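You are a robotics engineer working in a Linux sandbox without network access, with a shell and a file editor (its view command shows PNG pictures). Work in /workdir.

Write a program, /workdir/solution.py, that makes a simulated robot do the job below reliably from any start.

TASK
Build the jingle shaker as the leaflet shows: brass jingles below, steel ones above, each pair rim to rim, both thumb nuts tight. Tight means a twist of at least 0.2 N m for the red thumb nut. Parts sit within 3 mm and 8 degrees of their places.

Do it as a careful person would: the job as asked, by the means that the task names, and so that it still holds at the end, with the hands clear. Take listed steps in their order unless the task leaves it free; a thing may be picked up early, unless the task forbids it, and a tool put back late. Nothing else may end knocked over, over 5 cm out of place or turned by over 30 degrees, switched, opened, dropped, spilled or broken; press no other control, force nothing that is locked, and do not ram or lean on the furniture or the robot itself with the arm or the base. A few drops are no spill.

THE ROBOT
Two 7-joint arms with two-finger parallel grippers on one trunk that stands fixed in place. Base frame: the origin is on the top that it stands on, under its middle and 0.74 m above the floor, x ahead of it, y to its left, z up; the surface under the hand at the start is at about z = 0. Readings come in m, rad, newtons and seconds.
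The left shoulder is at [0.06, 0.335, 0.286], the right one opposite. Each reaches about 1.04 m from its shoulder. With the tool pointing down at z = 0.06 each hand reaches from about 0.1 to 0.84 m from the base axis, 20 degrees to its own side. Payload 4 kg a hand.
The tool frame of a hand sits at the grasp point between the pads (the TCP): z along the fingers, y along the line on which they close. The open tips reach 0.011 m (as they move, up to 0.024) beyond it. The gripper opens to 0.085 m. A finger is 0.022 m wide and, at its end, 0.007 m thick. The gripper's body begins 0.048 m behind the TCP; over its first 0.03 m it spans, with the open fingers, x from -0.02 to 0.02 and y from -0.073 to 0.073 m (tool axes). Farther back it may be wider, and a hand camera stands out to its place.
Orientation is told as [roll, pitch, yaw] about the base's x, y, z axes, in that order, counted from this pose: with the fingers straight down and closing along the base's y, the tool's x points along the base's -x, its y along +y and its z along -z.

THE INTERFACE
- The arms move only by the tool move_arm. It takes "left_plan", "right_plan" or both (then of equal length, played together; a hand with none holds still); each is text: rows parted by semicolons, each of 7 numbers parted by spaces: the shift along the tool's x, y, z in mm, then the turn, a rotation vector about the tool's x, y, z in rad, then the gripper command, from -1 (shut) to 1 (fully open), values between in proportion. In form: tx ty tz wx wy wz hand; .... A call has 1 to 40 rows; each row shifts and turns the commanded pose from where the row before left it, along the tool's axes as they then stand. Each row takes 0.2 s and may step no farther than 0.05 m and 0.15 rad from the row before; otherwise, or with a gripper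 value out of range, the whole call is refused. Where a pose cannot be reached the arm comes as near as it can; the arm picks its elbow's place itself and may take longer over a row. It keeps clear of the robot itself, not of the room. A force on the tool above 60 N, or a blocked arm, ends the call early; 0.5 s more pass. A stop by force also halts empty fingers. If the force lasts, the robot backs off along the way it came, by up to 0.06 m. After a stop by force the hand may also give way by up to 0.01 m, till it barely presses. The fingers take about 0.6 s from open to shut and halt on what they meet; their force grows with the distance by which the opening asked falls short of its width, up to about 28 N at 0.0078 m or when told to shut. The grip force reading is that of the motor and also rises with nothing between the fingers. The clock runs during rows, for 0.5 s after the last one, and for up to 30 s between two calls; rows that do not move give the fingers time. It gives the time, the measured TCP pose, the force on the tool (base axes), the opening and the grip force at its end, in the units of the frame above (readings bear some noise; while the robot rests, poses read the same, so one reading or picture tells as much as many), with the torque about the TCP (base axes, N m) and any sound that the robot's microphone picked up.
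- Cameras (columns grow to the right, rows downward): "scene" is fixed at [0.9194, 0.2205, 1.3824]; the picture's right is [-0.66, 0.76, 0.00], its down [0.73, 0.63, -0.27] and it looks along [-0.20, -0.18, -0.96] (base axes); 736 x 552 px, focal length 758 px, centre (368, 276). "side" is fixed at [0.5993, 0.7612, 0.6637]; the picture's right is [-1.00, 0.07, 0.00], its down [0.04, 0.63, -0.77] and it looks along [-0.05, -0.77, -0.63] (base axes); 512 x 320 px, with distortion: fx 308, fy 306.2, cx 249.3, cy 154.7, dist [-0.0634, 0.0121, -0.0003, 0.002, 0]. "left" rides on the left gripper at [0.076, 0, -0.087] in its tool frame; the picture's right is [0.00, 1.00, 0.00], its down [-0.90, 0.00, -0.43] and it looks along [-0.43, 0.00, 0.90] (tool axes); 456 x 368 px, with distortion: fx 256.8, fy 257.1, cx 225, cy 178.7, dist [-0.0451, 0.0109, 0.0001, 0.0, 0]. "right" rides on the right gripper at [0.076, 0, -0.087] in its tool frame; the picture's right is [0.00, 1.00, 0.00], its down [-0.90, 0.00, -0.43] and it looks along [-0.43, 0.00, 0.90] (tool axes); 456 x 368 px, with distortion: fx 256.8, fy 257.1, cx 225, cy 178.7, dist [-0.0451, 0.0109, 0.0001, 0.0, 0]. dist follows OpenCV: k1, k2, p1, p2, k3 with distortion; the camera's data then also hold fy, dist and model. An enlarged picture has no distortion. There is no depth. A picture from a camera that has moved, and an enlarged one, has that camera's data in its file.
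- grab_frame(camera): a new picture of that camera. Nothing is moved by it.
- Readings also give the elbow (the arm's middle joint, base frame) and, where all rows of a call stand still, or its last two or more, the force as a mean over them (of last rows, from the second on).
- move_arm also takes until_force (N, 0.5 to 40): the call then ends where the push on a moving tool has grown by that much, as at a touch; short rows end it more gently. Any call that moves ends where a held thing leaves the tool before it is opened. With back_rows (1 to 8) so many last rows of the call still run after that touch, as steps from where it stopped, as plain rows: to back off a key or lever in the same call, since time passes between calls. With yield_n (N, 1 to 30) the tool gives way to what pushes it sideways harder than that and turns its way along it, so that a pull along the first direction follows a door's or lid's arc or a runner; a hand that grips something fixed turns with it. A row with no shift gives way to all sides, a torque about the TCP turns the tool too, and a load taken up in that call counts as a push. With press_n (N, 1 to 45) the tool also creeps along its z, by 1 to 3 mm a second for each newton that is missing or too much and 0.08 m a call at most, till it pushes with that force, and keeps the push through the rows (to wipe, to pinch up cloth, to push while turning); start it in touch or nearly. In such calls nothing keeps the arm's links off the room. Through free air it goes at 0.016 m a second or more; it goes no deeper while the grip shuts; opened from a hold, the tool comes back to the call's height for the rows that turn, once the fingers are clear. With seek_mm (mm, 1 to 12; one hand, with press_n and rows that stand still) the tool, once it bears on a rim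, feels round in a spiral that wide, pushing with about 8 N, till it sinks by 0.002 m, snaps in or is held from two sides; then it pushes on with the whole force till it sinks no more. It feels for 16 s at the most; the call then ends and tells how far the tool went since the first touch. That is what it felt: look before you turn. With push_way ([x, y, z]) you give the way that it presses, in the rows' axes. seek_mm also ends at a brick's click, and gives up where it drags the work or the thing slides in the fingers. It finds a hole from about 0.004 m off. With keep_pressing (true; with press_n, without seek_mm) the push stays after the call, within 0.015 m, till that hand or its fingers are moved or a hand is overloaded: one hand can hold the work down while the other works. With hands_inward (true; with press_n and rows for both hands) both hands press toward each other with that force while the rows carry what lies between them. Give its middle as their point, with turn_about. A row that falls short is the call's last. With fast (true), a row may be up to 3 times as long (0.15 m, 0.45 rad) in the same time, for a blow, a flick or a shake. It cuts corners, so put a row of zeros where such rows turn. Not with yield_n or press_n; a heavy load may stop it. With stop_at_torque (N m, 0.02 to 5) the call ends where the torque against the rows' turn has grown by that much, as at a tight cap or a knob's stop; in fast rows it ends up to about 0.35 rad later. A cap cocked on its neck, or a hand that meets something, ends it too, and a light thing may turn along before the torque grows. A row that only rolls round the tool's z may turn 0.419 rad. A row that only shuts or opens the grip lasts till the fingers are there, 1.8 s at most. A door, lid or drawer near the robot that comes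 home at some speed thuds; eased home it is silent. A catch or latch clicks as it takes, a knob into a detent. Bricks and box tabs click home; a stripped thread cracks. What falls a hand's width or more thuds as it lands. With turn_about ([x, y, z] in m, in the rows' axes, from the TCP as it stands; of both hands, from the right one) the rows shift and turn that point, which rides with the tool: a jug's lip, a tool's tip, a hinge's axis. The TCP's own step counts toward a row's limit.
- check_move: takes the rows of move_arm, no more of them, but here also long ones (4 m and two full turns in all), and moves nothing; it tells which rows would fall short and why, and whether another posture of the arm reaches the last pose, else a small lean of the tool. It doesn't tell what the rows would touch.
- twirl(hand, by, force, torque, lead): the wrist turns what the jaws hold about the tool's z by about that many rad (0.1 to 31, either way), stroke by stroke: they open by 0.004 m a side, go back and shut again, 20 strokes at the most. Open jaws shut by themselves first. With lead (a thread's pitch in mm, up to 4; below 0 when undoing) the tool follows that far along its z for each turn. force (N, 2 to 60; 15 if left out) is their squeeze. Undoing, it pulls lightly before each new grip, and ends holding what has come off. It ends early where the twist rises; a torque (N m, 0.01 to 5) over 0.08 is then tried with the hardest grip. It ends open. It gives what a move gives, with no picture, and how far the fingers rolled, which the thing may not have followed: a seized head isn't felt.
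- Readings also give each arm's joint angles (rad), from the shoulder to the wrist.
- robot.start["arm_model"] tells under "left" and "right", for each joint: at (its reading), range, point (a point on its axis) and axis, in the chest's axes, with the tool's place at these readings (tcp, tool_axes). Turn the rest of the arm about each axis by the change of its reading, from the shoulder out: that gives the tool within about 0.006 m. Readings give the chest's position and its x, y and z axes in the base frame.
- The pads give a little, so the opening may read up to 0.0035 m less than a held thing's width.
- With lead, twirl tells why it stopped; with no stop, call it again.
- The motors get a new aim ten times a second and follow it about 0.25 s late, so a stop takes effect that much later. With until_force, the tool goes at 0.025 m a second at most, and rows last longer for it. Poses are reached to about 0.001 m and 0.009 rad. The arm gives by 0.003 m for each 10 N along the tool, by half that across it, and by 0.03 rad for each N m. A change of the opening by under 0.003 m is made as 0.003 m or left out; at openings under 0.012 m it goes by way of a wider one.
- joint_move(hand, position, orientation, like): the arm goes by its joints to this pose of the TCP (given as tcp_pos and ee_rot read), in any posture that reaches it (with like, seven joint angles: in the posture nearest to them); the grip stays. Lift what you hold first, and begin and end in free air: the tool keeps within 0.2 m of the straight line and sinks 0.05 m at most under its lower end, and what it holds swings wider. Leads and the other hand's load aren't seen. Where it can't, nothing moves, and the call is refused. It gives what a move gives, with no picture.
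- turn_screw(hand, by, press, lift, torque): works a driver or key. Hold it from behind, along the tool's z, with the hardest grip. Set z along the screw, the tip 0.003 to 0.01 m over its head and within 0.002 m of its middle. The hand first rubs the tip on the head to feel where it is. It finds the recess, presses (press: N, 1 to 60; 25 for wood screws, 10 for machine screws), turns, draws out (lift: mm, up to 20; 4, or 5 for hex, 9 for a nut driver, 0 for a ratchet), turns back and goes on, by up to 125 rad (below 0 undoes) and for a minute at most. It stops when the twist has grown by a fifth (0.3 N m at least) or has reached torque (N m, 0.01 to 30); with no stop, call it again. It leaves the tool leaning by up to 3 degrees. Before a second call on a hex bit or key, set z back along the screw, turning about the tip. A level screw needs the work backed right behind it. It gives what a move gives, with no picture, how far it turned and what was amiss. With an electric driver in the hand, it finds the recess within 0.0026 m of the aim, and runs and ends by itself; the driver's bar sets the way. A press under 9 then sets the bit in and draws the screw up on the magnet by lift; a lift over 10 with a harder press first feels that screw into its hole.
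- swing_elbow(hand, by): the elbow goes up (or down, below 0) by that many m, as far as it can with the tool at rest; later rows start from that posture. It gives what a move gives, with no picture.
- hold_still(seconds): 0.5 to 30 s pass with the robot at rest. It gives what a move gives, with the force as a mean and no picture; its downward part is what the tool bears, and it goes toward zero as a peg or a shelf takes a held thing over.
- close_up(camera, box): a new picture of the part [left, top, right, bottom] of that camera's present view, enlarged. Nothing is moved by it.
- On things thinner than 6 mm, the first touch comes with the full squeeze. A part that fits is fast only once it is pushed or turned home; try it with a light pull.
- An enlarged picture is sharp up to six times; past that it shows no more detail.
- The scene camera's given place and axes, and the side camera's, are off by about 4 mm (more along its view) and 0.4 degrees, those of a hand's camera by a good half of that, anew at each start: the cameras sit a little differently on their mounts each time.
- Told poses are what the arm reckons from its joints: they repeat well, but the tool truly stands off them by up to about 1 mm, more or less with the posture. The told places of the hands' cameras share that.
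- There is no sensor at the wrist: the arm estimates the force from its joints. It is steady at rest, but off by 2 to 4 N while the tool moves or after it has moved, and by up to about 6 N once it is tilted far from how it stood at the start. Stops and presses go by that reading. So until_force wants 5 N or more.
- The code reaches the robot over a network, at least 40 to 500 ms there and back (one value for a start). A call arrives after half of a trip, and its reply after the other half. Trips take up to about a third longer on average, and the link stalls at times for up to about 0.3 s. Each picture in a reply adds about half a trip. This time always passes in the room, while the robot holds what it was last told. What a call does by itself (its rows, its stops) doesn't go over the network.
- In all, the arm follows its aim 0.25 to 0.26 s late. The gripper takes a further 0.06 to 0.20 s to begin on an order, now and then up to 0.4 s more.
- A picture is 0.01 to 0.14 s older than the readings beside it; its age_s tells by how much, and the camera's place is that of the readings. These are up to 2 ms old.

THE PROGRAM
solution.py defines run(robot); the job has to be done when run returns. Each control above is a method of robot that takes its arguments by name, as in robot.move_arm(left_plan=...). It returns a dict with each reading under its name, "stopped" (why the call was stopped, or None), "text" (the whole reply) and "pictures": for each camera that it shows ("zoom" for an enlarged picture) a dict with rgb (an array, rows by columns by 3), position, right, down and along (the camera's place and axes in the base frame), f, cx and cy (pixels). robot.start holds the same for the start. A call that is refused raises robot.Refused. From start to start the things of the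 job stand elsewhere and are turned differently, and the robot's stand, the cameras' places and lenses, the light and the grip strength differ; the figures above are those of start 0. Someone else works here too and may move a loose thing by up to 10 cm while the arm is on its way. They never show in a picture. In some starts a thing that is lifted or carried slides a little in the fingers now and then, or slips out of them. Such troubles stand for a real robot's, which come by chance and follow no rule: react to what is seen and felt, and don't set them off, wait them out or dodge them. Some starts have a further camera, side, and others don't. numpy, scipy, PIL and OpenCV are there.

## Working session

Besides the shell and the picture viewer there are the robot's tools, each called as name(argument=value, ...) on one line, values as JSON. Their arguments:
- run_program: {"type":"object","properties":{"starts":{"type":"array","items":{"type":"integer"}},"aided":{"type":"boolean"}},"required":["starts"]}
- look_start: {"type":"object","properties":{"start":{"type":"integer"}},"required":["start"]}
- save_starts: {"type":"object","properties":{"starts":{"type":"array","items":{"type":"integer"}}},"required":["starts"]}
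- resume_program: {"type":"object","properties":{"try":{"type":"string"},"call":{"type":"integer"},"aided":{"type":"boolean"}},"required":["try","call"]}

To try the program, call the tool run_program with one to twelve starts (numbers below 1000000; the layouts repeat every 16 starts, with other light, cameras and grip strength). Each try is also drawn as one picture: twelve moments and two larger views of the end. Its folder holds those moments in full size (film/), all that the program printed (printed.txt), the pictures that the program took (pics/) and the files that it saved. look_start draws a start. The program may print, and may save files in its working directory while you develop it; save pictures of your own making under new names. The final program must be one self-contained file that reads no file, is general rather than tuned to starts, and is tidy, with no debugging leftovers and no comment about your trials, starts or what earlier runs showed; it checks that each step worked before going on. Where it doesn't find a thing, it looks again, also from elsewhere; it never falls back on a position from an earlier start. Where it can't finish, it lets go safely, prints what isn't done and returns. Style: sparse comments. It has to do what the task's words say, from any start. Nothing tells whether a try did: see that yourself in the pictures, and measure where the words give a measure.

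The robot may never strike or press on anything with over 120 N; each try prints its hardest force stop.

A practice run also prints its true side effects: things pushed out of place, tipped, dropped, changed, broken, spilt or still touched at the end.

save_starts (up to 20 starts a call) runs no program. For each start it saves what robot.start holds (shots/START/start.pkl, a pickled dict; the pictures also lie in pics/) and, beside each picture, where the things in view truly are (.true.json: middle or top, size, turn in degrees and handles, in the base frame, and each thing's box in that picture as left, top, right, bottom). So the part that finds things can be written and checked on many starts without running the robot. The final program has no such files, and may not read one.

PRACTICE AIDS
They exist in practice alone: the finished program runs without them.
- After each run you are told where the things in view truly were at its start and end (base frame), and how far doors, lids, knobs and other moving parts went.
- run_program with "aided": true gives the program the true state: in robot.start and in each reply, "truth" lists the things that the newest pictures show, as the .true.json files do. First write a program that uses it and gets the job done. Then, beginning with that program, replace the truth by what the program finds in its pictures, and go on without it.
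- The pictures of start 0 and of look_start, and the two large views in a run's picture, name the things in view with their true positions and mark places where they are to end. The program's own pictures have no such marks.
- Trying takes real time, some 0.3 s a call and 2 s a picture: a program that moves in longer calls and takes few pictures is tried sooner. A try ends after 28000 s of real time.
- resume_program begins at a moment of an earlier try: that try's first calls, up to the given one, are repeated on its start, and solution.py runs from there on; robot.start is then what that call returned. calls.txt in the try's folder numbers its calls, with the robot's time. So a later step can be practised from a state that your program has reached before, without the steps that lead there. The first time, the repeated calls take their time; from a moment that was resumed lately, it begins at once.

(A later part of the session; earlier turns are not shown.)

```bash
cd /workdir && cat src/i_job.py
```

```text
class Job(Bench):
    def goal(self, seat):
        return seat.carried(self.frame.p, self.frame.R)

    def berth(self, arm, goal, hold, steady=0.1, but=None):
        """Cost and hand pose for letting go of a held part at a goal."""
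        floor = 0.0 if goal.kind == "rail" else goal.p[2] - goal.shape.below
        obstacles = self.obstacles(arm, but, neighbour=False)
        return rank(arm, alike(goal), hold, grip_width(hold) + 0.008, obstacles, floor, steady=steady)

    def grasp(self, arm, part, hold, steady=0.1):
        obstacles = np.vstack([self.obstacles(arm, part, neighbour=False), part.ledges])
        opening = grip_width(part) + part.shape.gap
        return rank(arm, alike(part), hold, opening, obstacles, floor_under(part), True, steady, self.shunned)

    def way(self, part, goal, pitches=(0.0, 0.17, -0.17, 0.33, -0.33, 0.5)):
        """The cheapest way to take a part to a goal: its cost, the arm and the hold."""
        ways = []
        offsets = {"rail": (0.0, 0.03, -0.03, 0.06, -0.06), "dome": (0.0, 0.006, -0.006)}.get(part.kind, (0.0,))
        for arm, pitch, offset in itertools.product(self.arms, PINCH if lies_flat(part) else pitches, offsets):
            cost = 4 * min(pitch ** 2, 0.5) + 6 * (offset / part.shape.half[0]) ** 2
            if all(cost < known[0] for known in ways):
                hold = holding(part, pitch, offset)
                for step, p, R in (self.grasp(arm, part, hold), self.berth(arm, goal, hold, but=part)):
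                    cost += step + self.clash(arm, p, R)
                ways.append((cost, arm, hold))
        return min(ways, key=lambda way: way[0])

    def free_spots(self, part):
        """Poses for a part on the bare table, near the middle and apart from each other."""
        room = ndimage.distance_transform_edt(self.bare) * CELL
        for ball in self.obstacles(self.arms[0], part, neighbour=False):
            near = np.abs(GRID[:, 0, 0] - ball[0]) < 0.2
            room[near] = np.minimum(room[near], np.linalg.norm(GRID[near] - ball[:2], axis=-1) - ball[3])
        merit = np.minimum(room, part.shape.half[0] + 0.05) - 0.1 * np.linalg.norm(GRID - [0.52, 0.0], axis=-1)
        spots = []
        for _ in range(5):
            cell = np.unravel_index(merit.argmax(), merit.shape)
            spots.append(part.placed(np.r_[GRID[cell], part.shape.below], self.frame.R))
            merit[np.linalg.norm(GRID - GRID[cell], axis=-1) < 0.07] = -1
        return spots

    def next_carry(self, part, goal):
        """The arm and hold for a part's next carry, and a spot on the table if it can't go straight to its goal."""
        cost, arm, hold = self.way(part, goal)
        LOG.say("way", cost, arm.name, hold.p, hold.tilt)  # dev
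        if cost < 10:
            return arm, hold, None
        spots, steep = self.free_spots(part), (1.0, 1.15, -0.55, -0.7)
        if part.kind in ("spacer", "nut") and part.tilt > 1.2 and not part.laid:
            lying = [(spot.placed(spot.p * FLAT + part.shape.half[0] * UP + part.shape.below / 2 * across(heading(a)),
                                  turn(-np.pi / 2 * heading(a))), spot)
                     for spot in spots for a in np.arange(6 if part.kind == "spacer" else 12) * np.pi / 6]
            relays = [(self.way(*pair, steep)[0], self.way(part, pair[0], (1.57,)), pair[0]) for pair in lying]
        else:
            pitches = (0.0, 0.33, -0.33, 0.6) + (steep if part.tilt > 0.6 else ())
            relays = [(self.way(spot, goal)[0], self.way(part, spot, pitches), spot) for spot in spots]
        onward, way, spot = min(relays, key=lambda relay: relay[0] + relay[1][0])
        LOG.say("relay", way[0], onward, way[1].name, way[2].p, way[2].tilt, spot.p, spot.R[:, 2])  # dev
        if min(cost, way[0]) > 2 * HOPELESS:
            raise Setback("the %s cannot be reached" % part.kind)
        return (arm, hold, None) if cost < way[0] + onward + 5 else (*way[1:], spot)

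    def inspect(self, rough):
        """Looks closely at a thing from the survey and puts what is found in its place."""
        distance, span = (0.3, 0.03) if rough.kind == "rail" else (0.21, 0.014)
        self.loose.remove(rough)
        self.duds.append(rough)
        arm = min(self.arms, key=lambda arm: vantage(arm, rough.middle, distance, self.obstacles(arm, neighbour=False))[0]
                  + 10 * size(rough.p - arm.shoulder))
        try:
            self.look(arm, rough.middle, distance)
        except NoWay:
            return None
        view = arm.photo(rough.middle, rough.shape.half[0] + span + 0.005)
        part = locate(view, rough, span)
        LOG.fit("inspect", part, view, rough)  # dev
        part.colour, part.checked, part.laid = paint_of(view, part), True, rough.laid
        seated = any(size(self.goal(seat).middle - part.middle) < 0.008 for seat in self.stack)
        if part.score < 0.55 or seated:
            return None
        self.loose = [old for old in self.loose if old.colour != part.colour or size(old.middle - part.middle) > 0.012]
        self.loose.append(part)
        self.duds.pop()
        part.ledges = ledges(view, part)
        return part

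    def stray(self):
        """The part that was lost, if it has fallen on the frame."""
        top = max([BAR_TOP] + [part.p[2] for part in self.stack if part.kind == "rail"])
        for s in (0.028, -0.028, 0.084, -0.084) + (PINS if self.lost.kind == "nut" else ()):
            rough = self.goal(self.lost.placed(s * X + (top + self.lost.shape.below) * UP, EYE3, 0.0))
            if size((rough.p - self.lost.p) * FLAT) < 0.15 and rough.kind != "rail":
                rough.perch = top
                self.loose.append(rough)
                part = self.inspect(rough)
                if part:
                    return part
        self.lost = None
        return None

    def fumbles(self, part):
        return sum(size((p - part.middle) * FLAT) < 0.025 for p, _ in self.shunned)

    def fetch(self, seat):
        """A loose part for a seat: a jingle that lies the wrong way up only if there is no other."""
        def doubt(part):
            misses = sum(size((dud.middle - part.middle) * FLAT) < 0.012 for dud in self.duds)
            return (1.0 if part.checked and part.kind != seat.kind else 0.1 * misses) + max(0.62 - part.score, 0)

        stray = self.lost and self.stray()
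        if stray:
            return stray
        for effort, limit in enumerate((0.0, 0.15, 1.5)):
            if effort:
                self.survey(effort == 2)
            rough = [part for part in self.loose if part.colour == seat.colour and doubt(part) <= limit]
            rough.sort(key=lambda part: 10 * doubt(part) + size(part.p - self.frame.p) - 0.2 * part.checked + self.fumbles(part))
            for each in rough[:8]:
                part = self.inspect(each) if each in self.loose else None
                if part and (part.kind, part.colour) == (seat.kind, seat.colour):
                    return part
            upside_down = [part for part in self.loose if part.colour == seat.colour and part.checked]
            if len(upside_down) >= (1 if effort == 2 else self.lacking(seat.colour)):
                return max(upside_down, key=lambda part: part.p[2] - 0.05 * part.tilt - 0.01 * self.fumbles(part))
        raise Setback("no %s %s is to be found" % (seat.colour, seat.kind))

    def pick(self, arm, part, hold):
        """Takes a part up; a grasp that fails is shunned in later tries."""
        pose = self.grasp(arm, part, hold)[1:]
        try:
            part = self.hover(arm, part, *pose)
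            self.take(arm, part, hold)
        except Setback:
            self.shunned.append(pose)
            raise
        if part.kind in ("cup", "dome") and part.hull()[:, 2].min() > 0.016 and not part.perch:
            peg = part.p * FLAT + line(TRAY_TOP * UP, 0.023 * UP, 2)[0]
            self.rests = np.vstack([self.rests, balls(peg, 0.006)])

    def hover(self, arm, part, p, R):
        """Brings the open hand over a part and gives the part's pose as seen from there."""
        self.make_room(arm, p, R)
        arm.opening = grip_width(part) + part.shape.gap
        self.travel(arm, p + 0.04 * UP, R, part)
        arm.go(p + 0.04 * UP, R, rest=1)
        view = arm.photo(part.middle, part.shape.half[0] + 0.014)
        self.loose.remove(part)
        seen = find_again(view, part, 0.005)
        LOG.fit("before pick", seen, view, part)  # dev
        if seen.score < 0.5:
            raise Setback("the %s is not where it was" % part.kind)
        return seen.placed(R=turn(swing(seen.R[:, 2], UP)) @ seen.R) if seen.tilt < 0.04 else seen

    def take(self, arm, part, hold):
        _, p, R = self.grasp(arm, part, hold, steady=5.0)
        if lies_flat(part):
            p = self.pinch(arm, part, hold, p, R)
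        else:
            arm.go(p + 0.03 * UP, R, 0.01)
            arm.go(p, R, 0.005, rest=1, touch=True, until_force=12)
            if arm.stopped or arm.p[2] > p[2] + 0.0025:
                raise Setback("the fingers met something beside the %s" % part.kind)
            arm.jaws(0.0)
        if abs(arm.width - grip_width(part)) > 0.0035:
            raise Setback("the fingers did not close on the %s" % part.kind)
        arm.held = hold.placed(hold.p + (part.within(p, R).middle - hold.middle) * [1, 0, 1])
        arm.go(arm.aim_p + 0.02 * UP, step=0.006)

    def pinch(self, arm, part, hold, p, R):
        """Catches a dome that lies flat with the pads' lower corners, pressed down and closed lightly."""
        p = np.r_[p[:2], hand_pose(part.placed(np.r_[part.p[:2], floor_under(part) + 0.0006], R @ hold.R), hold)[0][2]]
        arm.go(p + 0.015 * UP, R, 0.01)
        arm.jaws(0.0475)
        arm.settle(p + 0.004 * UP, R)
        arm.go(p - 0.003 * UP, R, 0.002, rest=1, touch=True)
        arm.go(np.r_[p[:2], arm.p[2] - 0.001], R, 0.002, rest=1, touch=True)
        arm.jaws(0.0415)
        arm.go(p + 0.008 * UP, R, 0.002, rest=1, touch=True)
        if arm.squeeze < 1.5:
            raise Setback("the fingers slid over the dome")
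        return p

    def drag(self, rail, goal):
        """Draws a rail sideways, with the fingertips on its top: out of a tight spot, or over if it stands on edge."""
        self.loose.remove(rail)
        if rail.tilt > 1.0:
            rail = rail.placed(rail.middle + rail.shape.half[1] * UP, turn(UP * bearing(rail.R[:, 0])))
        shift = min((k * 0.045 * unit(rail.R[:, 1] * FLAT) for k in (-1, 1)),
                    key=lambda shift: self.way(rail.placed(rail.p + shift), goal)[0])
        holds = [rail.placed(tip_reach(0.05) * UP, tool(np.pi / 2, pitch).T) for pitch in (0.0, 0.25, -0.25)]
        (_, p, R), arm = min(((rank(arm, alike(rail), hold, 0.05, self.obstacles(arm, neighbour=False), 0.0), arm)
                              for arm in self.arms for hold in holds), key=lambda option: option[0][0])
        LOG.say("NOTE drag", _, arm.name, shift)  # dev
        self.make_room(arm, p, R)
        arm.opening = 0.05
        self.travel(arm, p + 0.02 * UP, R)
        arm.go(p - 0.012 * UP, R, 0.002, rest=1, touch=True, until_force=12)
        arm.go(arm.p - 0.0025 * UP, R, 0.002, touch=True)
        arm.go(arm.aim_p + shift, R, 0.005, touch=True)
        self.rise(arm)
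        self.loose.append(rail.placed(rail.p + shift))

    def see_hold(self, arm, view=None):
        """Measures how a part sits in the hand; gives how far it has slid and swung."""
        guess = arm.held.carried(arm.p, arm.R)
        view = view or arm.photo(guess.middle, guess.shape.half[0] + 0.012)
        part = find_held(view, guess, arm.R)
        LOG.fit("hold", part, view, guess)  # dev
        if part.score < 0.4:
            raise Setback("the %s does not show in the hand" % part.kind)
        arm.held = part.within(arm.p, arm.R)
        return size(part.p - guess.p), size(part.R[:, 2] - guess.R[:, 2])

    def put_down(self, arm, goal=None):
        """Sets what the arm holds on the bare table."""
        goal = goal or min(self.free_spots(arm.held), key=lambda spot: self.berth(arm, spot, arm.held)[0])
        _, p, R = self.berth(arm, goal, arm.held)
        self.make_room(arm, p, R)
        self.travel(arm, p + 0.03 * UP, R)
        arm.go(p + 0.03 * UP, R, rest=1)
        with contextlib.suppress(Setback):
            self.see_hold(arm)
        _, p, R = self.berth(arm, goal, arm.held, steady=5.0)
        arm.go(p + 0.01 * UP, R, 0.01)
        arm.go(p + 0.0003 * UP, R, 0.003, rest=1, touch=True, until_force=10)
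        part = arm.held.carried(arm.p, arm.R).placed(score=1.0)
        part.laid, part.perch = True, 0.0
        self.let_go(arm)
        self.loose.append(part)

    def meeting(self, giver, hold):
        """Poses in which the two hands face each other, fingers crosswise, with the held part between them."""
        options, away = [], giver.held.R[:, 2] * np.sign(giver.held.R[2, 2])
        for x, angle, sign in itertools.product((0.5, 0.56), np.arange(24) * np.pi / 12, (-1, 1)):
            R = turn(angle * Y) @ turn(swing(away, -giver.side * Y))
            p, wide = [x, 0.0, 0.32] - R @ giver.held.p, sign * unit(R[:, 1] * [1, 0, 1])
            S = np.column_stack([wide, np.cross(giver.side * Y, wide), giver.side * Y])
            poses = (p, R), (other_way_up(giver.held.carried(p, R)).p - S @ hold.p, S)
            options.append((sum(arm.strain(q, T) + crowding(q[None], T[None], hand_boxes(0.06), balls(self.leaflet, 0.04))[0]
                                for arm, (q, T) in zip((giver, self.other(giver)), poses)), poses))
        LOG.say("NOTE meeting", min(o[0] for o in options))  # dev
        return min(options, key=lambda option: option[0])[1]

    def turn_over(self, part):
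        """Picks a part up and passes it to the other hand, which takes it from its underside; gives that arm."""
        pitches = PINCH if lies_flat(part) else np.pi * (part.kind == "nut") + np.array([0.0, 0.3, -0.3])
        ways = [(arm, holding(part, pitch), np.sin(pitch) ** 2) for arm in self.arms for pitch in pitches]
        giver, hold, _ = min(ways, key=lambda way: self.grasp(way[0], part, way[1])[0] + way[2])
        self.pick(giver, part, hold)
        self.rise(giver)
        self.see_hold(giver)
        taker, hold = self.other(giver), holding(other_way_up(giver.held), 0.0)
        (p, R), (q, S) = self.meeting(giver, hold)
        self.travel(giver, p - 0.08 * R[:, 2], R)
        taker.opening = grip_width(part) + 0.02
        self.travel(taker, q - 0.08 * S[:, 2], S)
        giver.settle(p, R)
        taker.go(q, S, 0.005, rest=1, until_force=15)
        taker.jaws(0.0)
        if abs(taker.width - grip_width(part)) < 0.0035:
            giver.held, taker.held = None, hold
        free = giver if taker.held else taker
        free.jaws(grip_width(part) + 0.02)
        for arm in (free, self.other(free)):
            arm.go(arm.aim_p - 0.08 * arm.aim_R[:, 2], step=0.02)
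        if free is taker:
            raise Setback("the other hand missed the %s" % part.kind)
< truncated lines 269-297 >
...teady=1.0)
            if cost > HOPELESS:
                self.put_down(arm)
                raise Setback("the %s cannot be put on as it is held" % seat.kind)
            self.make_room(arm, p, R)
            post = BOLTS[int(self.frame.R[:, 0] @ R[:, 0] > 0)] if seat.kind == "rail" else seat.p[0]
            tip = post * X + post_top(seat) * UP
            self.stand_beside(arm, p, R, self.frame.world(tip))
            before, wide = self.frame, arm.photo()
            try:
                self.frame = self.sight_frame(wide.without(arm.load()))
            except Setback:
                self.survey()
                continue
            if size(self.frame.world(0.1 * X) - before.world(0.1 * X)) + size(self.frame.p - before.p) > 0.012:
                continue
            self.see_hold(arm, wide if seat.kind == "rail" else None)
            if seat.kind != "rail":
                views = [view.without(arm.load(0.001)) for view in (wide, arm.photo(self.frame.world(tip), 0.025))]
                self.frame = refine(views, self.frame, **ON_TABLE)
                LOG.fit("post", self.frame, views[1], before)  # dev
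                return
            if self.sight_bolts(arm, p, R, tip):
                return
        raise Setback("the frame is not to be seen from the hand")

    def sight_bolts(self, arm, p, R, first):
        """Fixes the frame's pose by the tips of its bolts; tells whether both showed."""
        tips = {}
        for tip in (first, first * [-1, 1, 1]):
            if tips:
                self.stand_beside(arm, p, R, self.frame.world(tip))
            view = arm.photo(self.frame.world(tip), 0.025).without(arm.load())
            seen = best(refine([view], guess, **ON_TABLE) for guess in (self.frame, match(view, self.frame, 0.01)))
            LOG.fit("bolt", seen, view, self.frame)  # dev
            if seen.score < 0.45:
                return False
            tips[tip[0]] = seen.world(tip) * FLAT
        span = tips[BOLTS[1]] - tips[BOLTS[0]]
        LOG.say("NOTE bolt", seen.score, size(span), np.degrees(wrap(bearing(span) - bearing(self.frame.R[:, 0]))))  # dev
        self.frame = self.frame.placed(sum(tips.values()) / 2, turn(UP * bearing(span)))
        return abs(size(span) - np.ptp(BOLTS)) < 0.002

    def thread(self, arm, seat, nudge):
        """Lowers the held part over the tip of its post; tells whether it went on."""
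        _, p, R = self.berth(arm, self.goal(seat), arm.held, steady=5.0)
        mouth = p[2] + (R @ arm.held.p)[2] + (0.0042 if seat.kind == "dome" else -seat.shape.below)
        level = np.r_[p[:2], p[2] + post_top(seat) - mouth] + nudge
        depth = {"nut": 0.004, "rail": 0.006}.get(seat.kind, 0.008)
        arm.go(np.r_[level[:2], arm.aim_p[2]], R, 0.02)
        arm.settle(level + 0.003 * UP, R, 0.01)
        arm.go(level - depth * UP, R, 0.002, rest=1, touch=True, until_force=14)
        if seat.kind == "rail" and not arm.stopped:
            # A closing spiral centres the bolts in the holes, so the rail passes the ledge where their threads end.
            spiral = [(level - depth * UP + 0.00007 * k * heading(k * np.pi / 4), R) for k in range(31, 0, -1)]
            depth = 0.019
            arm.play(spiral + arm.path(spiral[-1], (level - depth * UP, R), 0.002), touch=True, until_force=14)
        blocked = arm.stopped or arm.p[2] > level[2] - depth + 0.0017
        shift, swung = self.see_hold(arm)
        if blocked or shift > 0.002 or swung > (0.03 if seat.kind == "rail" else 0.1):
            LOG.say("NOT ON", blocked, shift, swung)  # dev
            if seat.kind == "nut" and self.has_caught(arm, seat):
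                return True
            self.rise(arm)
            return False
        if seat.kind != "nut":
            height = max(p[2] + 0.0005, post_top(seat) + 0.0015 - 0.048)
            arm.go(np.r_[level[:2], height], R, 0.005, rest=1, touch=True, until_force=14)
            if arm.p[2] > height + 0.004:
                LOG.say("STUCK", arm.p[2] - height)  # dev
                self.rise(arm)
                return False
        return True

    def has_caught(self, arm, seat):
        """Whether the frame follows a light pull on the held nut, as it does once the thread has taken."""
        low, rail = arm.p, self.goal(SEATS[-3])
        arm.go(low + 0.008 * UP, step=0.004, rest=1, touch=True)
        view = arm.photo().without(arm.load())
        raised = rail.placed(rail.p + 0.004 * UP, rail.R @ turn(-0.025 * np.sign(seat.p[0]) * Y))
        down, up = (refine([view], guess, **ON_TABLE).score for guess in (rail, raised))
        LOG.say("NOTE caught", view.n, down, up)  # dev
        if up > down:
            arm.go(low, step=0.002, rest=1, touch=True)
        return up > down

    def is_seated(self, arm, seat, looks=(None, 0.9)):
        """Whether a seat is filled, judged from where the hand stands and then from elsewhere."""
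        for roll in looks:
            if roll is not None:
                self.look(arm, self.goal(seat).middle, 0.28 if seat.kind == "rail" else 0.2, roll)
                self.frame = self.sight_frame(arm.photo())
            goal = self.goal(seat)
            view = arm.photo(goal.middle, seat.shape.half[0] + 0.012)
            part = find_again(view, goal, 0.003)
            LOG.fit("seat", part, view, goal)  # dev
            if seat.kind == "dome":
                cup = find_again(view, Body("cup", goal.p - 0.0006 * UP), 0.003)
                LOG.fit("  rival", cup, None, goal)  # dev
                part = best([part, cup])
            level = part.tilt < 0.14 and abs(part.R[2, 0]) * part.shape.half[0] < 0.003
            near = size(part.p - goal.p) < (0.007 if seat.kind == "dome" else 0.004)
            if part.kind == seat.kind and part.score > 0.45 and near and level:
                return True
        return False

    def mount(self, seat):
        """Brings one part to its seat."""
        if self.unsure and self.is_seated(self.unsure, seat, (0.0, 0.9)):
            return
        self.unsure = None
        for _ in range(4):
            part = self.fetch(seat)
            if part.kind != seat.kind or part.tilt > 2.1:
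                arm = self.turn_over(part)
                break
            if part.kind == "rail" and (part.tilt > 1.0 or part.p[2] < 0.022 and self.way(part, self.goal(seat))[0] > 15):
                self.drag(part, self.goal(seat))
                continue
            arm, hold, spot = self.next_carry(part, self.goal(seat))
            self.pick(arm, part, hold)
            if spot is None:
                break
            self.put_down(arm, spot)
        else:
            raise Setback("the %s is out of reach" % seat.kind)
        for attempt in range(6):
            self.sight(arm, seat)
            self.unsure = arm
            if self.thread(arm, seat, 0.0008 * heading(1.7 * attempt) * (attempt > 1)):
                self.let_go(arm)
                if self.is_seated(arm, seat):
                    return
                raise Setback("the %s is not in its place" % seat.kind)
        raise Setback("the %s does not go on" % seat.kind)

    def stances(self, seat, handholds):
        """The arm that best turns a nut and its pose, and where and how the other hand steadies the frame."""
        nut, options = self.goal(seat), []
        for arm, helper in (self.arms, self.arms[::-1]):
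            cost, p, R = rank(arm, alike(nut), holding(nut, 0.0), 0.04, self.obstacles(arm, neighbour=False), 0.0)
            swept = np.vstack([arm.spheres(p + z * UP, R @ turn(UP * a), 0.06) for z in (0.0, 0.03) for a in np.linspace(-1.2, 1.2, 7)])
            obstacles = self.obstacles(helper, neighbour=False)
            for handhold, pitch in itertools.product(handholds, (0.0, 0.15, -0.15, 0.3, -0.3)):
                for body in alike(self.goal(handhold)):
                    more, q, S = rank(helper, [body], holding(body, pitch), grip_width(body) + body.shape.gap, obstacles, 0.0)
                    near = over(-gap_between(swept, helper.spheres(q, S, 0.06)), -0.05, 0.015)
                    options.append((cost + more + near + pitch ** 2 + handholds[handhold], arm, (p, R), handhold, (q, S)))
                    LOG.opts = getattr(LOG, "opts", []) + [(options[-1][0], arm.name[0], handhold.kind, cost, more, gap_between(swept, helper.spheres(q, S, 0.06)), pitch)]  # dev
        LOG.say("stances", [tuple(round(float(v), 3) if not isinstance(v, str) else v for v in min(o for o in LOG.opts if o[2] == k.kind)) for k in handholds]); LOG.opts = []  # dev
        return min(options, key=lambda option: option[0])[1:]

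    def reach_round(self, arm, seat, p, R):
        """Brings the open fingers round a nut on its bolt, or round the top rail's end; gives the hand's place."""
        goal = self.goal(seat)
        arm.opening = grip_width(seat) + seat.shape.gap
        self.travel(arm, p + 0.03 * UP, R, limit=HOPELESS)
        arm.go(p + 0.03 * UP, R, rest=1)
        if seat.kind == "nut":
            p = p + self.see_nut(arm, seat).p - goal.p
        arm.go(p + 0.018 * UP, R, 0.01)
        arm.go(p, R, 0.004, rest=1, touch=True, until_force=12)
        if arm.stopped or arm.p[2] > p[2] + 0.003:
            raise Setback("the fingers met something at the %s" % seat.kind)
        return p

    def see_nut(self, arm, seat):
        goal = self.goal(seat)
        view = arm.photo(goal.middle, 0.032)
        nut = best(find_again(view, goal.placed(np.r_[goal.p[:2], z]), 0.012) for z in (0.105, 0.1085, 0.112))
        LOG.fit("nut", nut, view, goal)  # dev
        if nut.score < 0.45:
            raise Setback("the nut is not where it was")
        seat.p[2] = nut.p[2]
        return nut

    def stroke(self, arm, p, R, ends, step, torque):
        """Rolls the open hand to one angle, grips the nut and turns it to another; gives the arm's clearance at both."""
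        arm.opening = grip_width(SEATS[-1]) + 0.009
        back = ends[0] - rotvec(R.T @ arm.aim_R)[2]
        arm.play(arm.rolled(back) + [(p, R @ turn(UP * ends[0]))], touch=True)
        clear = arm.clearance()
        arm.opening = 0.0
        arm.play(arm.rolled(ends[1] - ends[0], step), touch=True, stop_at_torque=torque)
        if arm.width < grip_width(SEATS[-1]) - 0.004:
            raise Setback("the fingers lost the nut")
        return clear, arm.clearance()

    def run_down(self, arm, p, R, travel):
        """Turns a nut home and on, till it resists hard or the fingers slip; strokes grow while the elbow stays clear."""
        ends, turned = np.array([-0.4, 0.4]), 0.0
        while turned * LEAD < travel + 0.0006:
            clear = self.stroke(arm, p - min(turned * LEAD, travel) * UP, R, ends, 0.41, 2.2 * TIGHT)
            if arm.stopped:
                break
            turned += ends[1] - ends[0]
            ends = np.clip(ends + [-0.4, 0.4] * (np.array(clear) > 0.04), -1.2, 1.2)

    def withstands(self, arm, p, R):
        """Whether a nut stops a slow stroke with more than the twist that counts as tight."""
        for end in (0.3, 0.4, 0.35):
            self.stroke(arm, p, R, (-end, end), 0.08, 1.2 * TIGHT)
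            if "torque" in (arm.stopped or ""):
                return True
        return False

    def tighten(self, seat, handholds):
        arm = self.stances(seat, handholds)[0]
        self.look(arm, self.frame.world(0.05 * UP), 0.26, 0.0)
        self.frame = self.sight_frame(arm.photo(self.frame.world(0.05 * UP), 0.15))
        arm, (p, R), handhold, helper_pose = self.stances(seat, handholds)
        helper, offset, proofs = self.other(arm), p - self.goal(seat).p, 0
        handholds[handhold] += 8
        self.park(arm)
        self.reach_round(helper, handhold, *helper_pose)
        helper.jaws(0.0)
        for _ in range(6):
            p = self.reach_round(arm, seat, self.goal(seat).p + offset, R)
            travel = max(seat.p[2] - NUT_HOME, 0.0)
            self.run_down(arm, p, R, travel)
            proofs = proofs + 1 if self.withstands(arm, p - travel * UP, R) else 0
            LOG.say("NOTE proofs", proofs, travel)  # dev
            self.let_go(arm)
            if proofs == 2:
                break
        nut = self.see_nut(arm, seat)
        self.park(arm)
        self.let_go(helper)
        if not proofs or nut.p[2] > NUT_HOME + 0.002:
            raise Setback("the nut is not tight")

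    def free_hands(self):
        """Lets go of the frame, and sets down what is still held."""
        for arm in self.arms:
            arm.read(self.robot.hold_still(seconds=0.5))
            if arm.held and arm.width < grip_width(arm.held) - 0.005:
                self.lost, arm.held = arm.held.carried(arm.p, arm.R), None
            if not arm.held and arm.squeeze > 0.8:
                arm.jaws(min(max(arm.opening, arm.width + 0.008), 0.085))
            with contextlib.suppress(Setback):
                self.rise(arm)
        for arm in self.arms:
            if arm.held:
                self.put_down(arm)

    def persist(self, step, *args, tries=7):
        for attempt in range(tries):
            try:
                if attempt:
                    self.free_hands()
                    self.survey()
                return step(*args)
            except (Setback, self.robot.Refused) as trouble:
                last = trouble
                print("Setback:", trouble)
        raise Setback(last)

    def prepare(self):
        self.wake()
        self.survey()
        for arm in self.arms[::-1]:
            self.calibrate(arm)
        self.align_scene()

    def build(self):
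        self.persist(self.prepare)
        for seat in SEATS[len(self.stack):]:
            LOG.state(self)  # dev
            LOG.say("=== SEAT", len(self.stack), seat.colour, seat.kind, seat.p, "t", LOG.t)  # dev
            self.lost, self.unsure, self.duds, self.shunned = None, None, [], []
            self.persist(self.mount, seat)
            self.stack.append(seat.placed(seat.p.copy()))
        far, near = self.stack[-2:]
        for nut, handholds in ((near, {far: 0}), (far, {RAIL_END: 0, near: 3})):
            LOG.say("=== TIGHTEN t", LOG.t); LOG.state(self)  # dev
            with contextlib.suppress(Setback):
                self.persist(self.tighten, nut, handholds, tries=4)
                self.tight += 1

    def leave(self):
        self.free_hands()
        self.park_both()


def post_top(seat):
    return PIN_TOP if seat.kind in ("cup", "dome") else BOLT_TOP


def run(robot):
    job = Job(robot)
    with contextlib.suppress(Setback):
        job.build()
    for _ in range(3):
        with contextlib.suppress(Setback, robot.Refused):
            job.leave()
            break
    missing = ["%s %s" % (seat.colour, seat.kind) for seat in SEATS[len(job.stack):]]
    if missing or job.tight < 2:
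        print("Not done. Parts not put on: %s. Nuts not tight: %d." % (", ".join(missing) or "none", 2 - job.tight))
    else:
        print("The shaker is built and both nuts are tight.")
```

```bash
cd /workdir && sed -n 266,300p src/i_job.py; cat src/e_locate.py src/h_bench.py
```

```text
            arm.go(arm.aim_p - 0.08 * arm.aim_R[:, 2], step=0.02)
        if free is taker:
            raise Setback("the other hand missed the %s" % part.kind)
        return taker

    def let_go(self, arm):
        arm.held = None
        arm.jaws(min(arm.width + 0.009, 0.085))
        self.rise(arm)

    def rise(self, arm):
        height = SAFE + lowest(arm.aim_R, envelope(arm.width, arm.held))
        if arm.aim_p[2] < height - 0.002:
            arm.go(np.r_[arm.aim_p[:2], height], step=0.014, rest=1)

    def stand_beside(self, arm, p, R, tip):
        """Goes to the place nearest over a pose from which a post's tip shows beside the held part."""
        p = np.r_[p[:2], SAFE + lowest(R, envelope(arm.width, arm.held))]
        axes = np.array([unit(R[:, 0] * FLAT), unit(R[:, 1] * FLAT), UP])
        place = p - 0.027 * axes[0]
        if arm.held.kind == "rail":
            offsets = lattice([-0.22, 0.045, 0.035], [0.16, 0.085, 0.035], (20, 5, 1))
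            places = p + np.vstack([offsets, offsets * [1, -1, 1]]) @ axes
            shown = arm.sees(places, R, tip + lattice([-0.012, -0.008, -0.02], [0.012, 0.008, 0.0]) @ axes)
            place = places[np.argmin(arm.strain(places, R) + 50 * np.linalg.norm(places - p, axis=1) + HOPELESS * ~shown)]
        self.travel(arm, place, R)
        arm.go(place, R, rest=1)

    def sight(self, arm, seat):
        """From just beside the post, measures both the frame and the part in the hand."""
        for _ in range(3):
            cost, p, R = self.berth(arm, self.goal(seat), arm.held, steady=1.0)
            if cost > HOPELESS:
                self.put_down(arm)
                raise Setback("the %s cannot be put on as it is held" % seat.kind)
COLOUR_KINDS = {"brass": ("cup", "dome"), "steel": ("cup", "dome"), "black": ("spacer",), "red": ("nut",),
                "yellow": ("rail",), "green": ("rail",)}
LEANING = [(0.25, 8), (0.5, 8), (0.8, 12), (1.15, 16)]
# Likely and less likely tilts of a resting part, each with the number of directions to try.
TILTS = {"cup": ([(0.0, 1)], LEANING), "dome": ([(0.0, 1)], LEANING), "spacer": ([(0.0, 1), (np.pi / 2, 17)], LEANING),
         "nut": ([(0.0, 1), (np.pi, 1)], LEANING + [(np.pi / 2, 32), (2.3, 12), (2.8, 8)])}
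ON_TABLE = dict(shift=[0.002, 0.002, 1e-6], spin=[1e-6, 1e-6, 0.01])


def best(bodies):
    return max(bodies, key=lambda body: body.score)


def guesses(view, rough, leaning):
    """Poses in which a part may rest on the line of sight to its rough place."""
    for kind in COLOUR_KINDS[rough.colour]:
        if kind == "rail":
            leans = [a * X for a in (-1.57, -0.4, 0.4, 1.57)] + [a * Y for a in np.arange(-4, 5) * 0.08] if leaning else [0 * X]
            turns = [rough.R @ turn(UP * a) @ turn(lean) for a in np.arange(-7, 8) * 0.012 for lean in leans]
        else:
            leans = [tilt * heading(2 * np.pi * k / n) for tilt, n in TILTS[kind][leaning] for k in range(n)]
            turns = [body.R for lean in leans for body in spins(Body(kind, 0 * UP, turn(lean)))]
        for R, floor in itertools.product(turns, (0.0, TRAY_TOP) + (() if kind in ("nut", "spacer") else (0.021,))):
            body = Body(kind, 0 * UP, R, rough.colour)
            body.perch = rough.perch
            height = rough.perch + floor + body.middle[2] - body.hull()[:, 2].min()
            yield body.placed(view.slide(rough.middle, height) - body.middle)


def fit_part(views, part):
    spin = [0.1, 0.03, 0.02] if part.kind == "rail" else [0.08, 0.08, 0.2 * (part.kind == "nut")]
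    return refine(views, part, 0.002, spin, part.R, (5.0, 3.0, 2.0, 1.5))


def locate(view, rough, span):
    """The pose of the part that shows near a rough place: likely tilts first, then others, then finer steps."""
    found = rough.placed(score=0.0)
    for leaning, step in ((False, 0.0), (True, 0.0), (True, 0.15), (True, 0.15), (True, 0.08)):
        if step:
            matches = [match(view, found.placed(R=found.R @ turn(step * heading(a))), 0.004) for a in range(6)]
        else:
            matches = sorted((match(view, body, span) for body in guesses(view, rough, leaning)), key=lambda m: -m.score)
        fits = [fit_part([view], body) for body in [m for m in matches if paint_of(view, m)][:6]]
        found = best([found] + [fit for fit in fits if paint_of(view, fit)])
        if found.score > 0.7:
            break
    return found


def paint_of(view, part):
    """The colour that a part shows, or None if it shows none that parts of its kind come in."""
    lo, hi = part.bounds()
    uv = view.px(part.world(lattice(0.8 * lo + 0.2 * hi, 0.2 * lo + 0.8 * hi, (8, 8, 3))))
    if not view.shows(uv).any():
        return None
    r, g, b = np.log(view.sample(view.rgb, uv[view.shows(uv)]) + 4).T
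    if part.kind == "nut":
        underside = (view.p - part.p) @ part.R[:, 2] < 0
        return "red" if np.mean((r - g > 0.25) & (g - b < 0.6 * (r - g))) > (0.25 if underside else 0.6) else None
    if part.kind == "spacer":
        return "black" if np.mean((np.ptp([r, g, b], axis=0) < 0.65) & (g < np.log(155))) > 0.6 else None
    if part.kind == "rail":
        return "green" if np.median(g - r) > 0.15 else "yellow"
    if abs(unit(view.p - part.p) @ part.R[:, 2]) < 0.3:
        return None
    return "brass" if np.median(r - b) > 0.45 else "steel"


def ledges(view, part):
    """Obstacles for the tray, where its wood shows round a part that touches the table."""
    points = part.middle * FLAT + lattice([-0.05, -0.05, TRAY_TOP], [0.05, 0.05, TRAY_TOP], (26, 26, 1))
    uv = view.px(points)
    r, g, _ = view.sample(view.rgb, uv).T
    wood = view.without([part.hull(0.002)]).shows(uv) & (r > 1.1 * g) & (floor_under(part) == 0)
    return balls(points[wood] + 0.0015 * UP, 0.0)


def spins(part):
    return [part.placed(R=part.R @ turn(UP * a)) for a in ((0, 0.21, 0.42) if part.kind == "nut" else (0,))]


def find_again(view, part, span):
    return best(fit_part([view], match(view, guess, span)) for guess in spins(part))


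def find_held(view, part, R):
    """The pose of a part between the pads of a hand with axes R; it may have slid or swung there."""
    axes = np.column_stack([np.cross(R[:, 1], part.R[:, 2]), R[:, 1], part.R[:, 2]])
    spin = [0.03, 0.06, {"nut": 0.2, "rail": 0.01}.get(part.kind, 0.0)]

    def fit(guess):
        return refine([view], guess, [0.002, 0.001, 0.002], spin, axes, (5.0, 3.0, 2.0, 1.5))

    found = best(fit(match(view, guess, 0.002, R)) for guess in spins(part))
    if found.score < 0.65:
        step = 0.04 if part.kind == "rail" else 0.15
        swung = (guess.placed(R=turn(a * step * R[:, 1]) @ guess.R) for guess in spins(part) for a in range(-5, 6))
        matches = sorted((match(view, guess, 0.012, R[:, [0, 2, 1]]) for guess in swung), key=lambda m: -m.score)
        found = best([found] + [fit(guess) for guess in matches[:4]])
    return found
LAYERS = [("brass", "cup", PINS, 0.0234), ("brass", "dome", PINS, 0.024), ("black", "spacer", BOLTS, 0.044),
          ("yellow", "rail", (0.0,), 0.054), ("steel", "cup", PINS, 0.0594), ("steel", "dome", PINS, 0.06),
          ("black", "spacer", BOLTS, 0.08), ("green", "rail", (0.0,), 0.09), ("red", "nut", BOLTS, 0.1118)]
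SEATS = [Body(kind, s * X + z * UP, EYE3, colour) for colour, kind, posts, z in LAYERS for s in posts]
RAIL_END = Body("rail", BOLTS[1] * X + 0.09 * UP)
NUT_HOME, LEAD, TIGHT = 0.105, 0.001 / (2 * np.pi), 0.2


class Bench:
    """What is known of the table, and how to look at it and move over it."""

    def __init__(self, robot):
        self.robot = robot
        self.arms = [Arm(robot, "left"), Arm(robot, "right")]
        self.frame, self.stack, self.loose, self.lost, self.unsure, self.tight = None, [], [], None, None, 0
        self.leaflet, self.rests, self.duds, self.shunned = np.zeros((0, 3)), np.zeros((0, 4)), [], []
        self.table = np.zeros(GRID.shape[:2], bool)
        self.bare = self.table.copy()
        self.scene_mount = np.zeros(6)

    def other(self, arm):
        return self.arms[arm is self.arms[0]]

    def lacking(self, colour):
        return sum(seat.colour == colour for seat in SEATS[len(self.stack):])

    def likely(self):
        """The best of the loose things, of each colour no more than there can be."""
        ranked = sorted(self.loose, key=lambda part: -part.score - part.checked)
        return [part for k, part in enumerate(ranked)
                if part.score > 0.55 and sum(each.colour == part.colour for each in ranked[:k]) < self.lacking(part.colour)]

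    def obstacles(self, arm, but=None, neighbour=True):
        things = [balls(self.leaflet, 0.02), balls(line(0 * UP, 0.7 * UP, 12)[0], 0.06), self.rests]
        things += [balls(line(each.shoulder * FLAT, each.shoulder, 8)[0], 0.055) for each in self.arms]
        things += [balls(self.other(arm).shoulder + line(-0.1 * UP, 0.25 * UP, 10)[0], 0.07)]
        things += [part.spheres() + [0, 0, 0, 0.003] for part in self.likely() if part is not but]
        things += [self.frame.spheres()] if self.frame else []
        things += [self.other(arm).spheres() + [0, 0, 0, 0.02]] if neighbour else []
        return np.vstack(things)

    def travel(self, arm, p, R, but=None, limit=np.inf):
        """Up to a safe height, across, and down to a pose; higher where something is in the way."""
        arm.raise_elbow()
        boxes, obstacles = envelope(arm.width, arm.held), self.obstacles(arm, but)
        start, routes = (arm.aim_p, arm.aim_R), []
        for lift in (0.0, 0.05, 0.1, 0.15, 0.2, 0.25):
            ends = []
            for q, S in (start, (p, R)):
                heights = np.linspace(max(q[2], SAFE + lowest(S, boxes)), max(q[2], SAFE + lowest(S, boxes) + lift), 9)
                ends.append(max(((np.r_[q[:2], z], S) for z in heights),
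                                key=lambda pose: pose[0][2] - 10 * max(arm.posture(*pose)[0] - 0.71, 0)))
            way = arm.path(*ends, 0.03 if arm.held else 0.045)
            q, S = (np.array(each) for each in zip(*way))
            cost = 4 * lift + (0.1 * arm.strain(q, S) + crowding(q, S, boxes, obstacles, 0.008)).max()
            routes.append((cost, ends, way))
            if cost < 4 * lift + 0.3:
                break
        cost, ends, way = min(routes, key=lambda route: route[0])
        LOG.say("  travel", arm.name, p, "cost %.1f" % cost, len(routes))  # dev
        if cost > limit:
            raise NoWay("the way is blocked")
        rise = arm.path(start, ends[0], 0.02) if size(ends[0][0] - start[0]) > 0.001 else []
        low = np.r_[p[:2], max(p[2], SAFE + lowest(R, boxes))]
        arm.glide(rise + way + arm.path(ends[1], (low, R), 0.025))
        if low[2] > p[2] + 0.001:
            arm.go(p, R, 0.005, until_force=25)

    def rest_pose(self, arm, aside=False):
        p = np.array([0.25, 0.645 * arm.side, 0.4] if aside else [0.47, 0.42 * arm.side, 0.39])
        return p, tool(bearing(p - arm.shoulder) + np.pi)

    def park(self, arm, aside=False):
        p, R = self.rest_pose(arm, aside)
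        if size(arm.p - p) > 0.02:
            self.travel(arm, p, R)
            if abs(arm.joints[2]) > 1.3 and not arm.held and self.other(arm).p[1] * arm.side < 0:
                arm.unwind()
                self.travel(arm, p, R)

    def clash(self, arm, p, R):
        """A penalty for a pose that comes near the other arm at rest."""
        return over(-gap_between(arm.spheres(p, R), self.other(arm).spheres(*self.rest_pose(self.other(arm)))), -0.06, 0.06)

    def make_room(self, arm, p, R):
        self.park(self.other(arm), arm.name == "right" and self.clash(arm, p, R) + self.clash(arm, arm.p, arm.R) > 0)

    def park_both(self):
        for arm in sorted(self.arms, key=lambda arm: arm.p[1] * arm.side):
            self.park(arm)

    def wake(self):
        """Brings both arms from wherever they start to their resting posture."""
        for arm in self.arms:
            arm.opening = 0.06
            arm.go(np.r_[arm.p[:2], max(arm.p[2], 0.36)])
        for arm in self.arms:
            self.park(arm)

    def scene_view(self):
        view = View(self.robot.grab_frame(camera="scene")["pictures"]["scene"], self.scene_mount)
        LOG.view(None, view)  # dev
        return view.without([cloud for arm in self.arms for cloud in arm.outline()])

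    def sweep(self):
        """Pictures from the hands, high over the table."""
        views = []
        for arm in self.arms:
            for x, y, pitch in ((0.47, 0.42, 0.0), (0.62, 0.3, 0.45), (0.56, 0.05, 0.3), (0.42, 0.12, 0.0)):
                p = np.array([x, y * arm.side, 0.34])
                self.travel(arm, p, tool(bearing(p - arm.shoulder) + np.pi, pitch))
                views.append(arm.photo().without(arm.load(0.003) + self.other(arm).outline()))
            self.park(arm)
        return views

    def survey(self, thorough=False):
        """Finds roughly where everything is, from the scene camera and if need be from the hands."""
        self.park_both()
        charts = [Chart(view) for view in [self.scene_view()] + (self.sweep() if thorough else [])]
        for chart in charts:
            self.table |= ndimage.binary_dilation(chart.table(), iterations=4)
        self.bare = charts[0].maps["table"] * charts[0].seen > 0.5
        frame = next((f for f in (chart.frame(self.table) for chart in charts) if f.score > 0.72), None)
        leaflet = frame and next((card for score, card in (chart.leaflet(frame.p) for chart in charts) if score > 0.6), None)
        LOG.say("survey", thorough, frame and (frame.score, frame.p, bearing(frame.R[:, 0])), leaflet is not None)  # dev
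        if not thorough and (frame is None or leaflet is None and not len(self.leaflet)):
            return self.survey(True)
        if frame is None:
            raise Setback("the frame is not to be seen")
        if leaflet is not None:
            self.leaflet = leaflet
            for arm in self.arms:
                arm.hazards = leaflet[leaflet[:, 2] > 0.1]
        if not self.frame or size(frame.world(0.2 * X) - self.frame.world(0.2 * X)) + size(frame.p - self.frame.p) > 0.025:
            frame.stack, self.frame = self.stack, frame
        self.list_parts(charts)

    def list_parts(self, charts):
        found, columns = [], [lattice([-0.07, -0.07, 0.0], [0.07, 0.07, 0.7])]
        columns += [arm.shoulder * FLAT + lattice([-0.05, -0.05, 0.0], [0.05, 0.05, 0.3]) for arm in self.arms]
        handle = self.frame.world(lattice([0.12, -0.017, 0.0], [0.22, 0.017, BAR_TOP]))
        placed = [seat.carried(self.frame.p, self.frame.R) for seat in self.stack]
        likes = {"brass": ("yellow",), "black": ("steel", "yellow", "green")}
        for colour in ("yellow", "green", "brass", "steel", "black", "red"):
            if not self.lacking(colour):
                continue
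            clouds = columns + [part.hull(0.003) for part in placed + found if part.colour in (colour, *likes.get(colour, ()))]
            clouds += [self.leaflet] + ([handle] if colour == "red" else [self.frame.hull()] if colour == "black" else [])
            for chart in charts:
                find = chart.rails if COLOUR_KINDS[colour] == ("rail",) else chart.discs
                for part in find(colour, self.table, clouds):
                    twins = [old for old in found if old.colour == colour and size(old.middle - part.middle) < 0.018]
                    found = [old for old in found if old not in twins] + [best(twins + [part])]
        for k, part in enumerate(found):
            for old in self.loose:
                if old.colour == part.colour and size((old.middle - part.middle) * FLAT) < 0.008:
                    found[k] = old if old.checked else best([part, old])
        self.loose = found
        if not len(self.rests):
            rests = [part.world(lattice([-0.082, -0.024, -0.01], [0.082, 0.024, -0.01], (2, 7, 1)))
                     for part in found if part.kind == "rail"]
            self.rests = balls(np.vstack(rests + [np.zeros((0, 3))]) * FLAT + 0.012 * UP, 0.009)
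        LOG.say("loose", *["%s %.2f (%.3f %.3f);" % (b.colour, b.score, *b.middle[:2]) for b in found])  # dev

    def look(self, arm, target, distance, roll=None):
        arm.opening = arm.opening if arm.held else 0.056
        cost, p, R = vantage(arm, target, distance, self.obstacles(arm, neighbour=False), roll)
        if cost > HOPELESS:
            raise NoWay("there is no place to look from")
        self.make_room(arm, p, R)
        self.travel(arm, p, R, limit=3 * HOPELESS)
        arm.go(p, R, rest=1)

    def sight_frame(self, view):
        """The frame in a wide view, near where it was thought to be."""
        guess = self.frame.placed()
        guess.marks = [part for part in self.stack if part.colour == "green"]
        frame = refine([view], guess, **ON_TABLE, widths=(4.0, 3.0, 2.0, 1.5))
        if frame.score < 0.6:
            turned = (guess.placed(R=turn(UP * a) @ guess.R) for a in np.arange(-8, 9) * 0.012)
            frame = best([frame, refine([view], best(match(view, body, 0.025) for body in turned), **ON_TABLE)])
        LOG.fit("sight_frame", frame, view, self.frame)  # dev
        if frame.score < 0.45:
            raise Setback("the frame is not where it was")
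        return self.frame.placed(frame.p, frame.R)

    def calibrate(self, arm):
        """Fits the camera's mounting and the frame's pose to views from three sides, two from each."""
        wide, close = [], []
        for roll, aside in ((-1.4, -1), (-1.4, 1), (0.0, 1), (0.0, -1), (1.4, -1), (1.4, 1)):
            self.look(arm, self.frame.world(0.05 * UP + 0.06 * aside * Y), 0.26, roll)
            wide.append(arm.photo(self.frame.world(0.05 * UP), 0.15))
            self.frame = self.sight_frame(wide[-1])
            close += [arm.photo(self.frame.world(s * X + 0.095 * UP), 0.025) for s in BOLTS]
        frame = refine(wide, self.frame, **ON_TABLE, widths=(14.0, 9.0, 5.0, 3.0, 2.0), remount=True)
        for view in close:
            view.remount(wide[0].mount)
        frame = refine(wide + close, frame, **ON_TABLE, widths=(6.0, 4.0, 3.0, 2.0, 1.5), remount=True)
        worst = min(refine([view], frame, 1e-6, 1e-6, widths=(1.5,)).score for view in wide)
        LOG.say("calibrate", arm.name, wide[0].mount * 1000, frame.p, bearing(frame.R[:, 0]), frame.score, worst)  # dev
        if worst < 0.45:
            raise Setback("the views of the frame do not agree")
        arm.mount, self.frame = wide[0].mount, frame

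    def align_scene(self):
        self.park_both()
        view = self.scene_view()
        fit = refine([view], self.frame, 1e-6, 1e-6, widths=(9.0, 6.0, 4.0, 2.0), remount=True)
        LOG.say("scene mount", view.mount * 1000, fit.score)  # dev
        if fit.score > 0.35:
            self.scene_mount = view.mount
        self.list_parts([Chart(view)])
```

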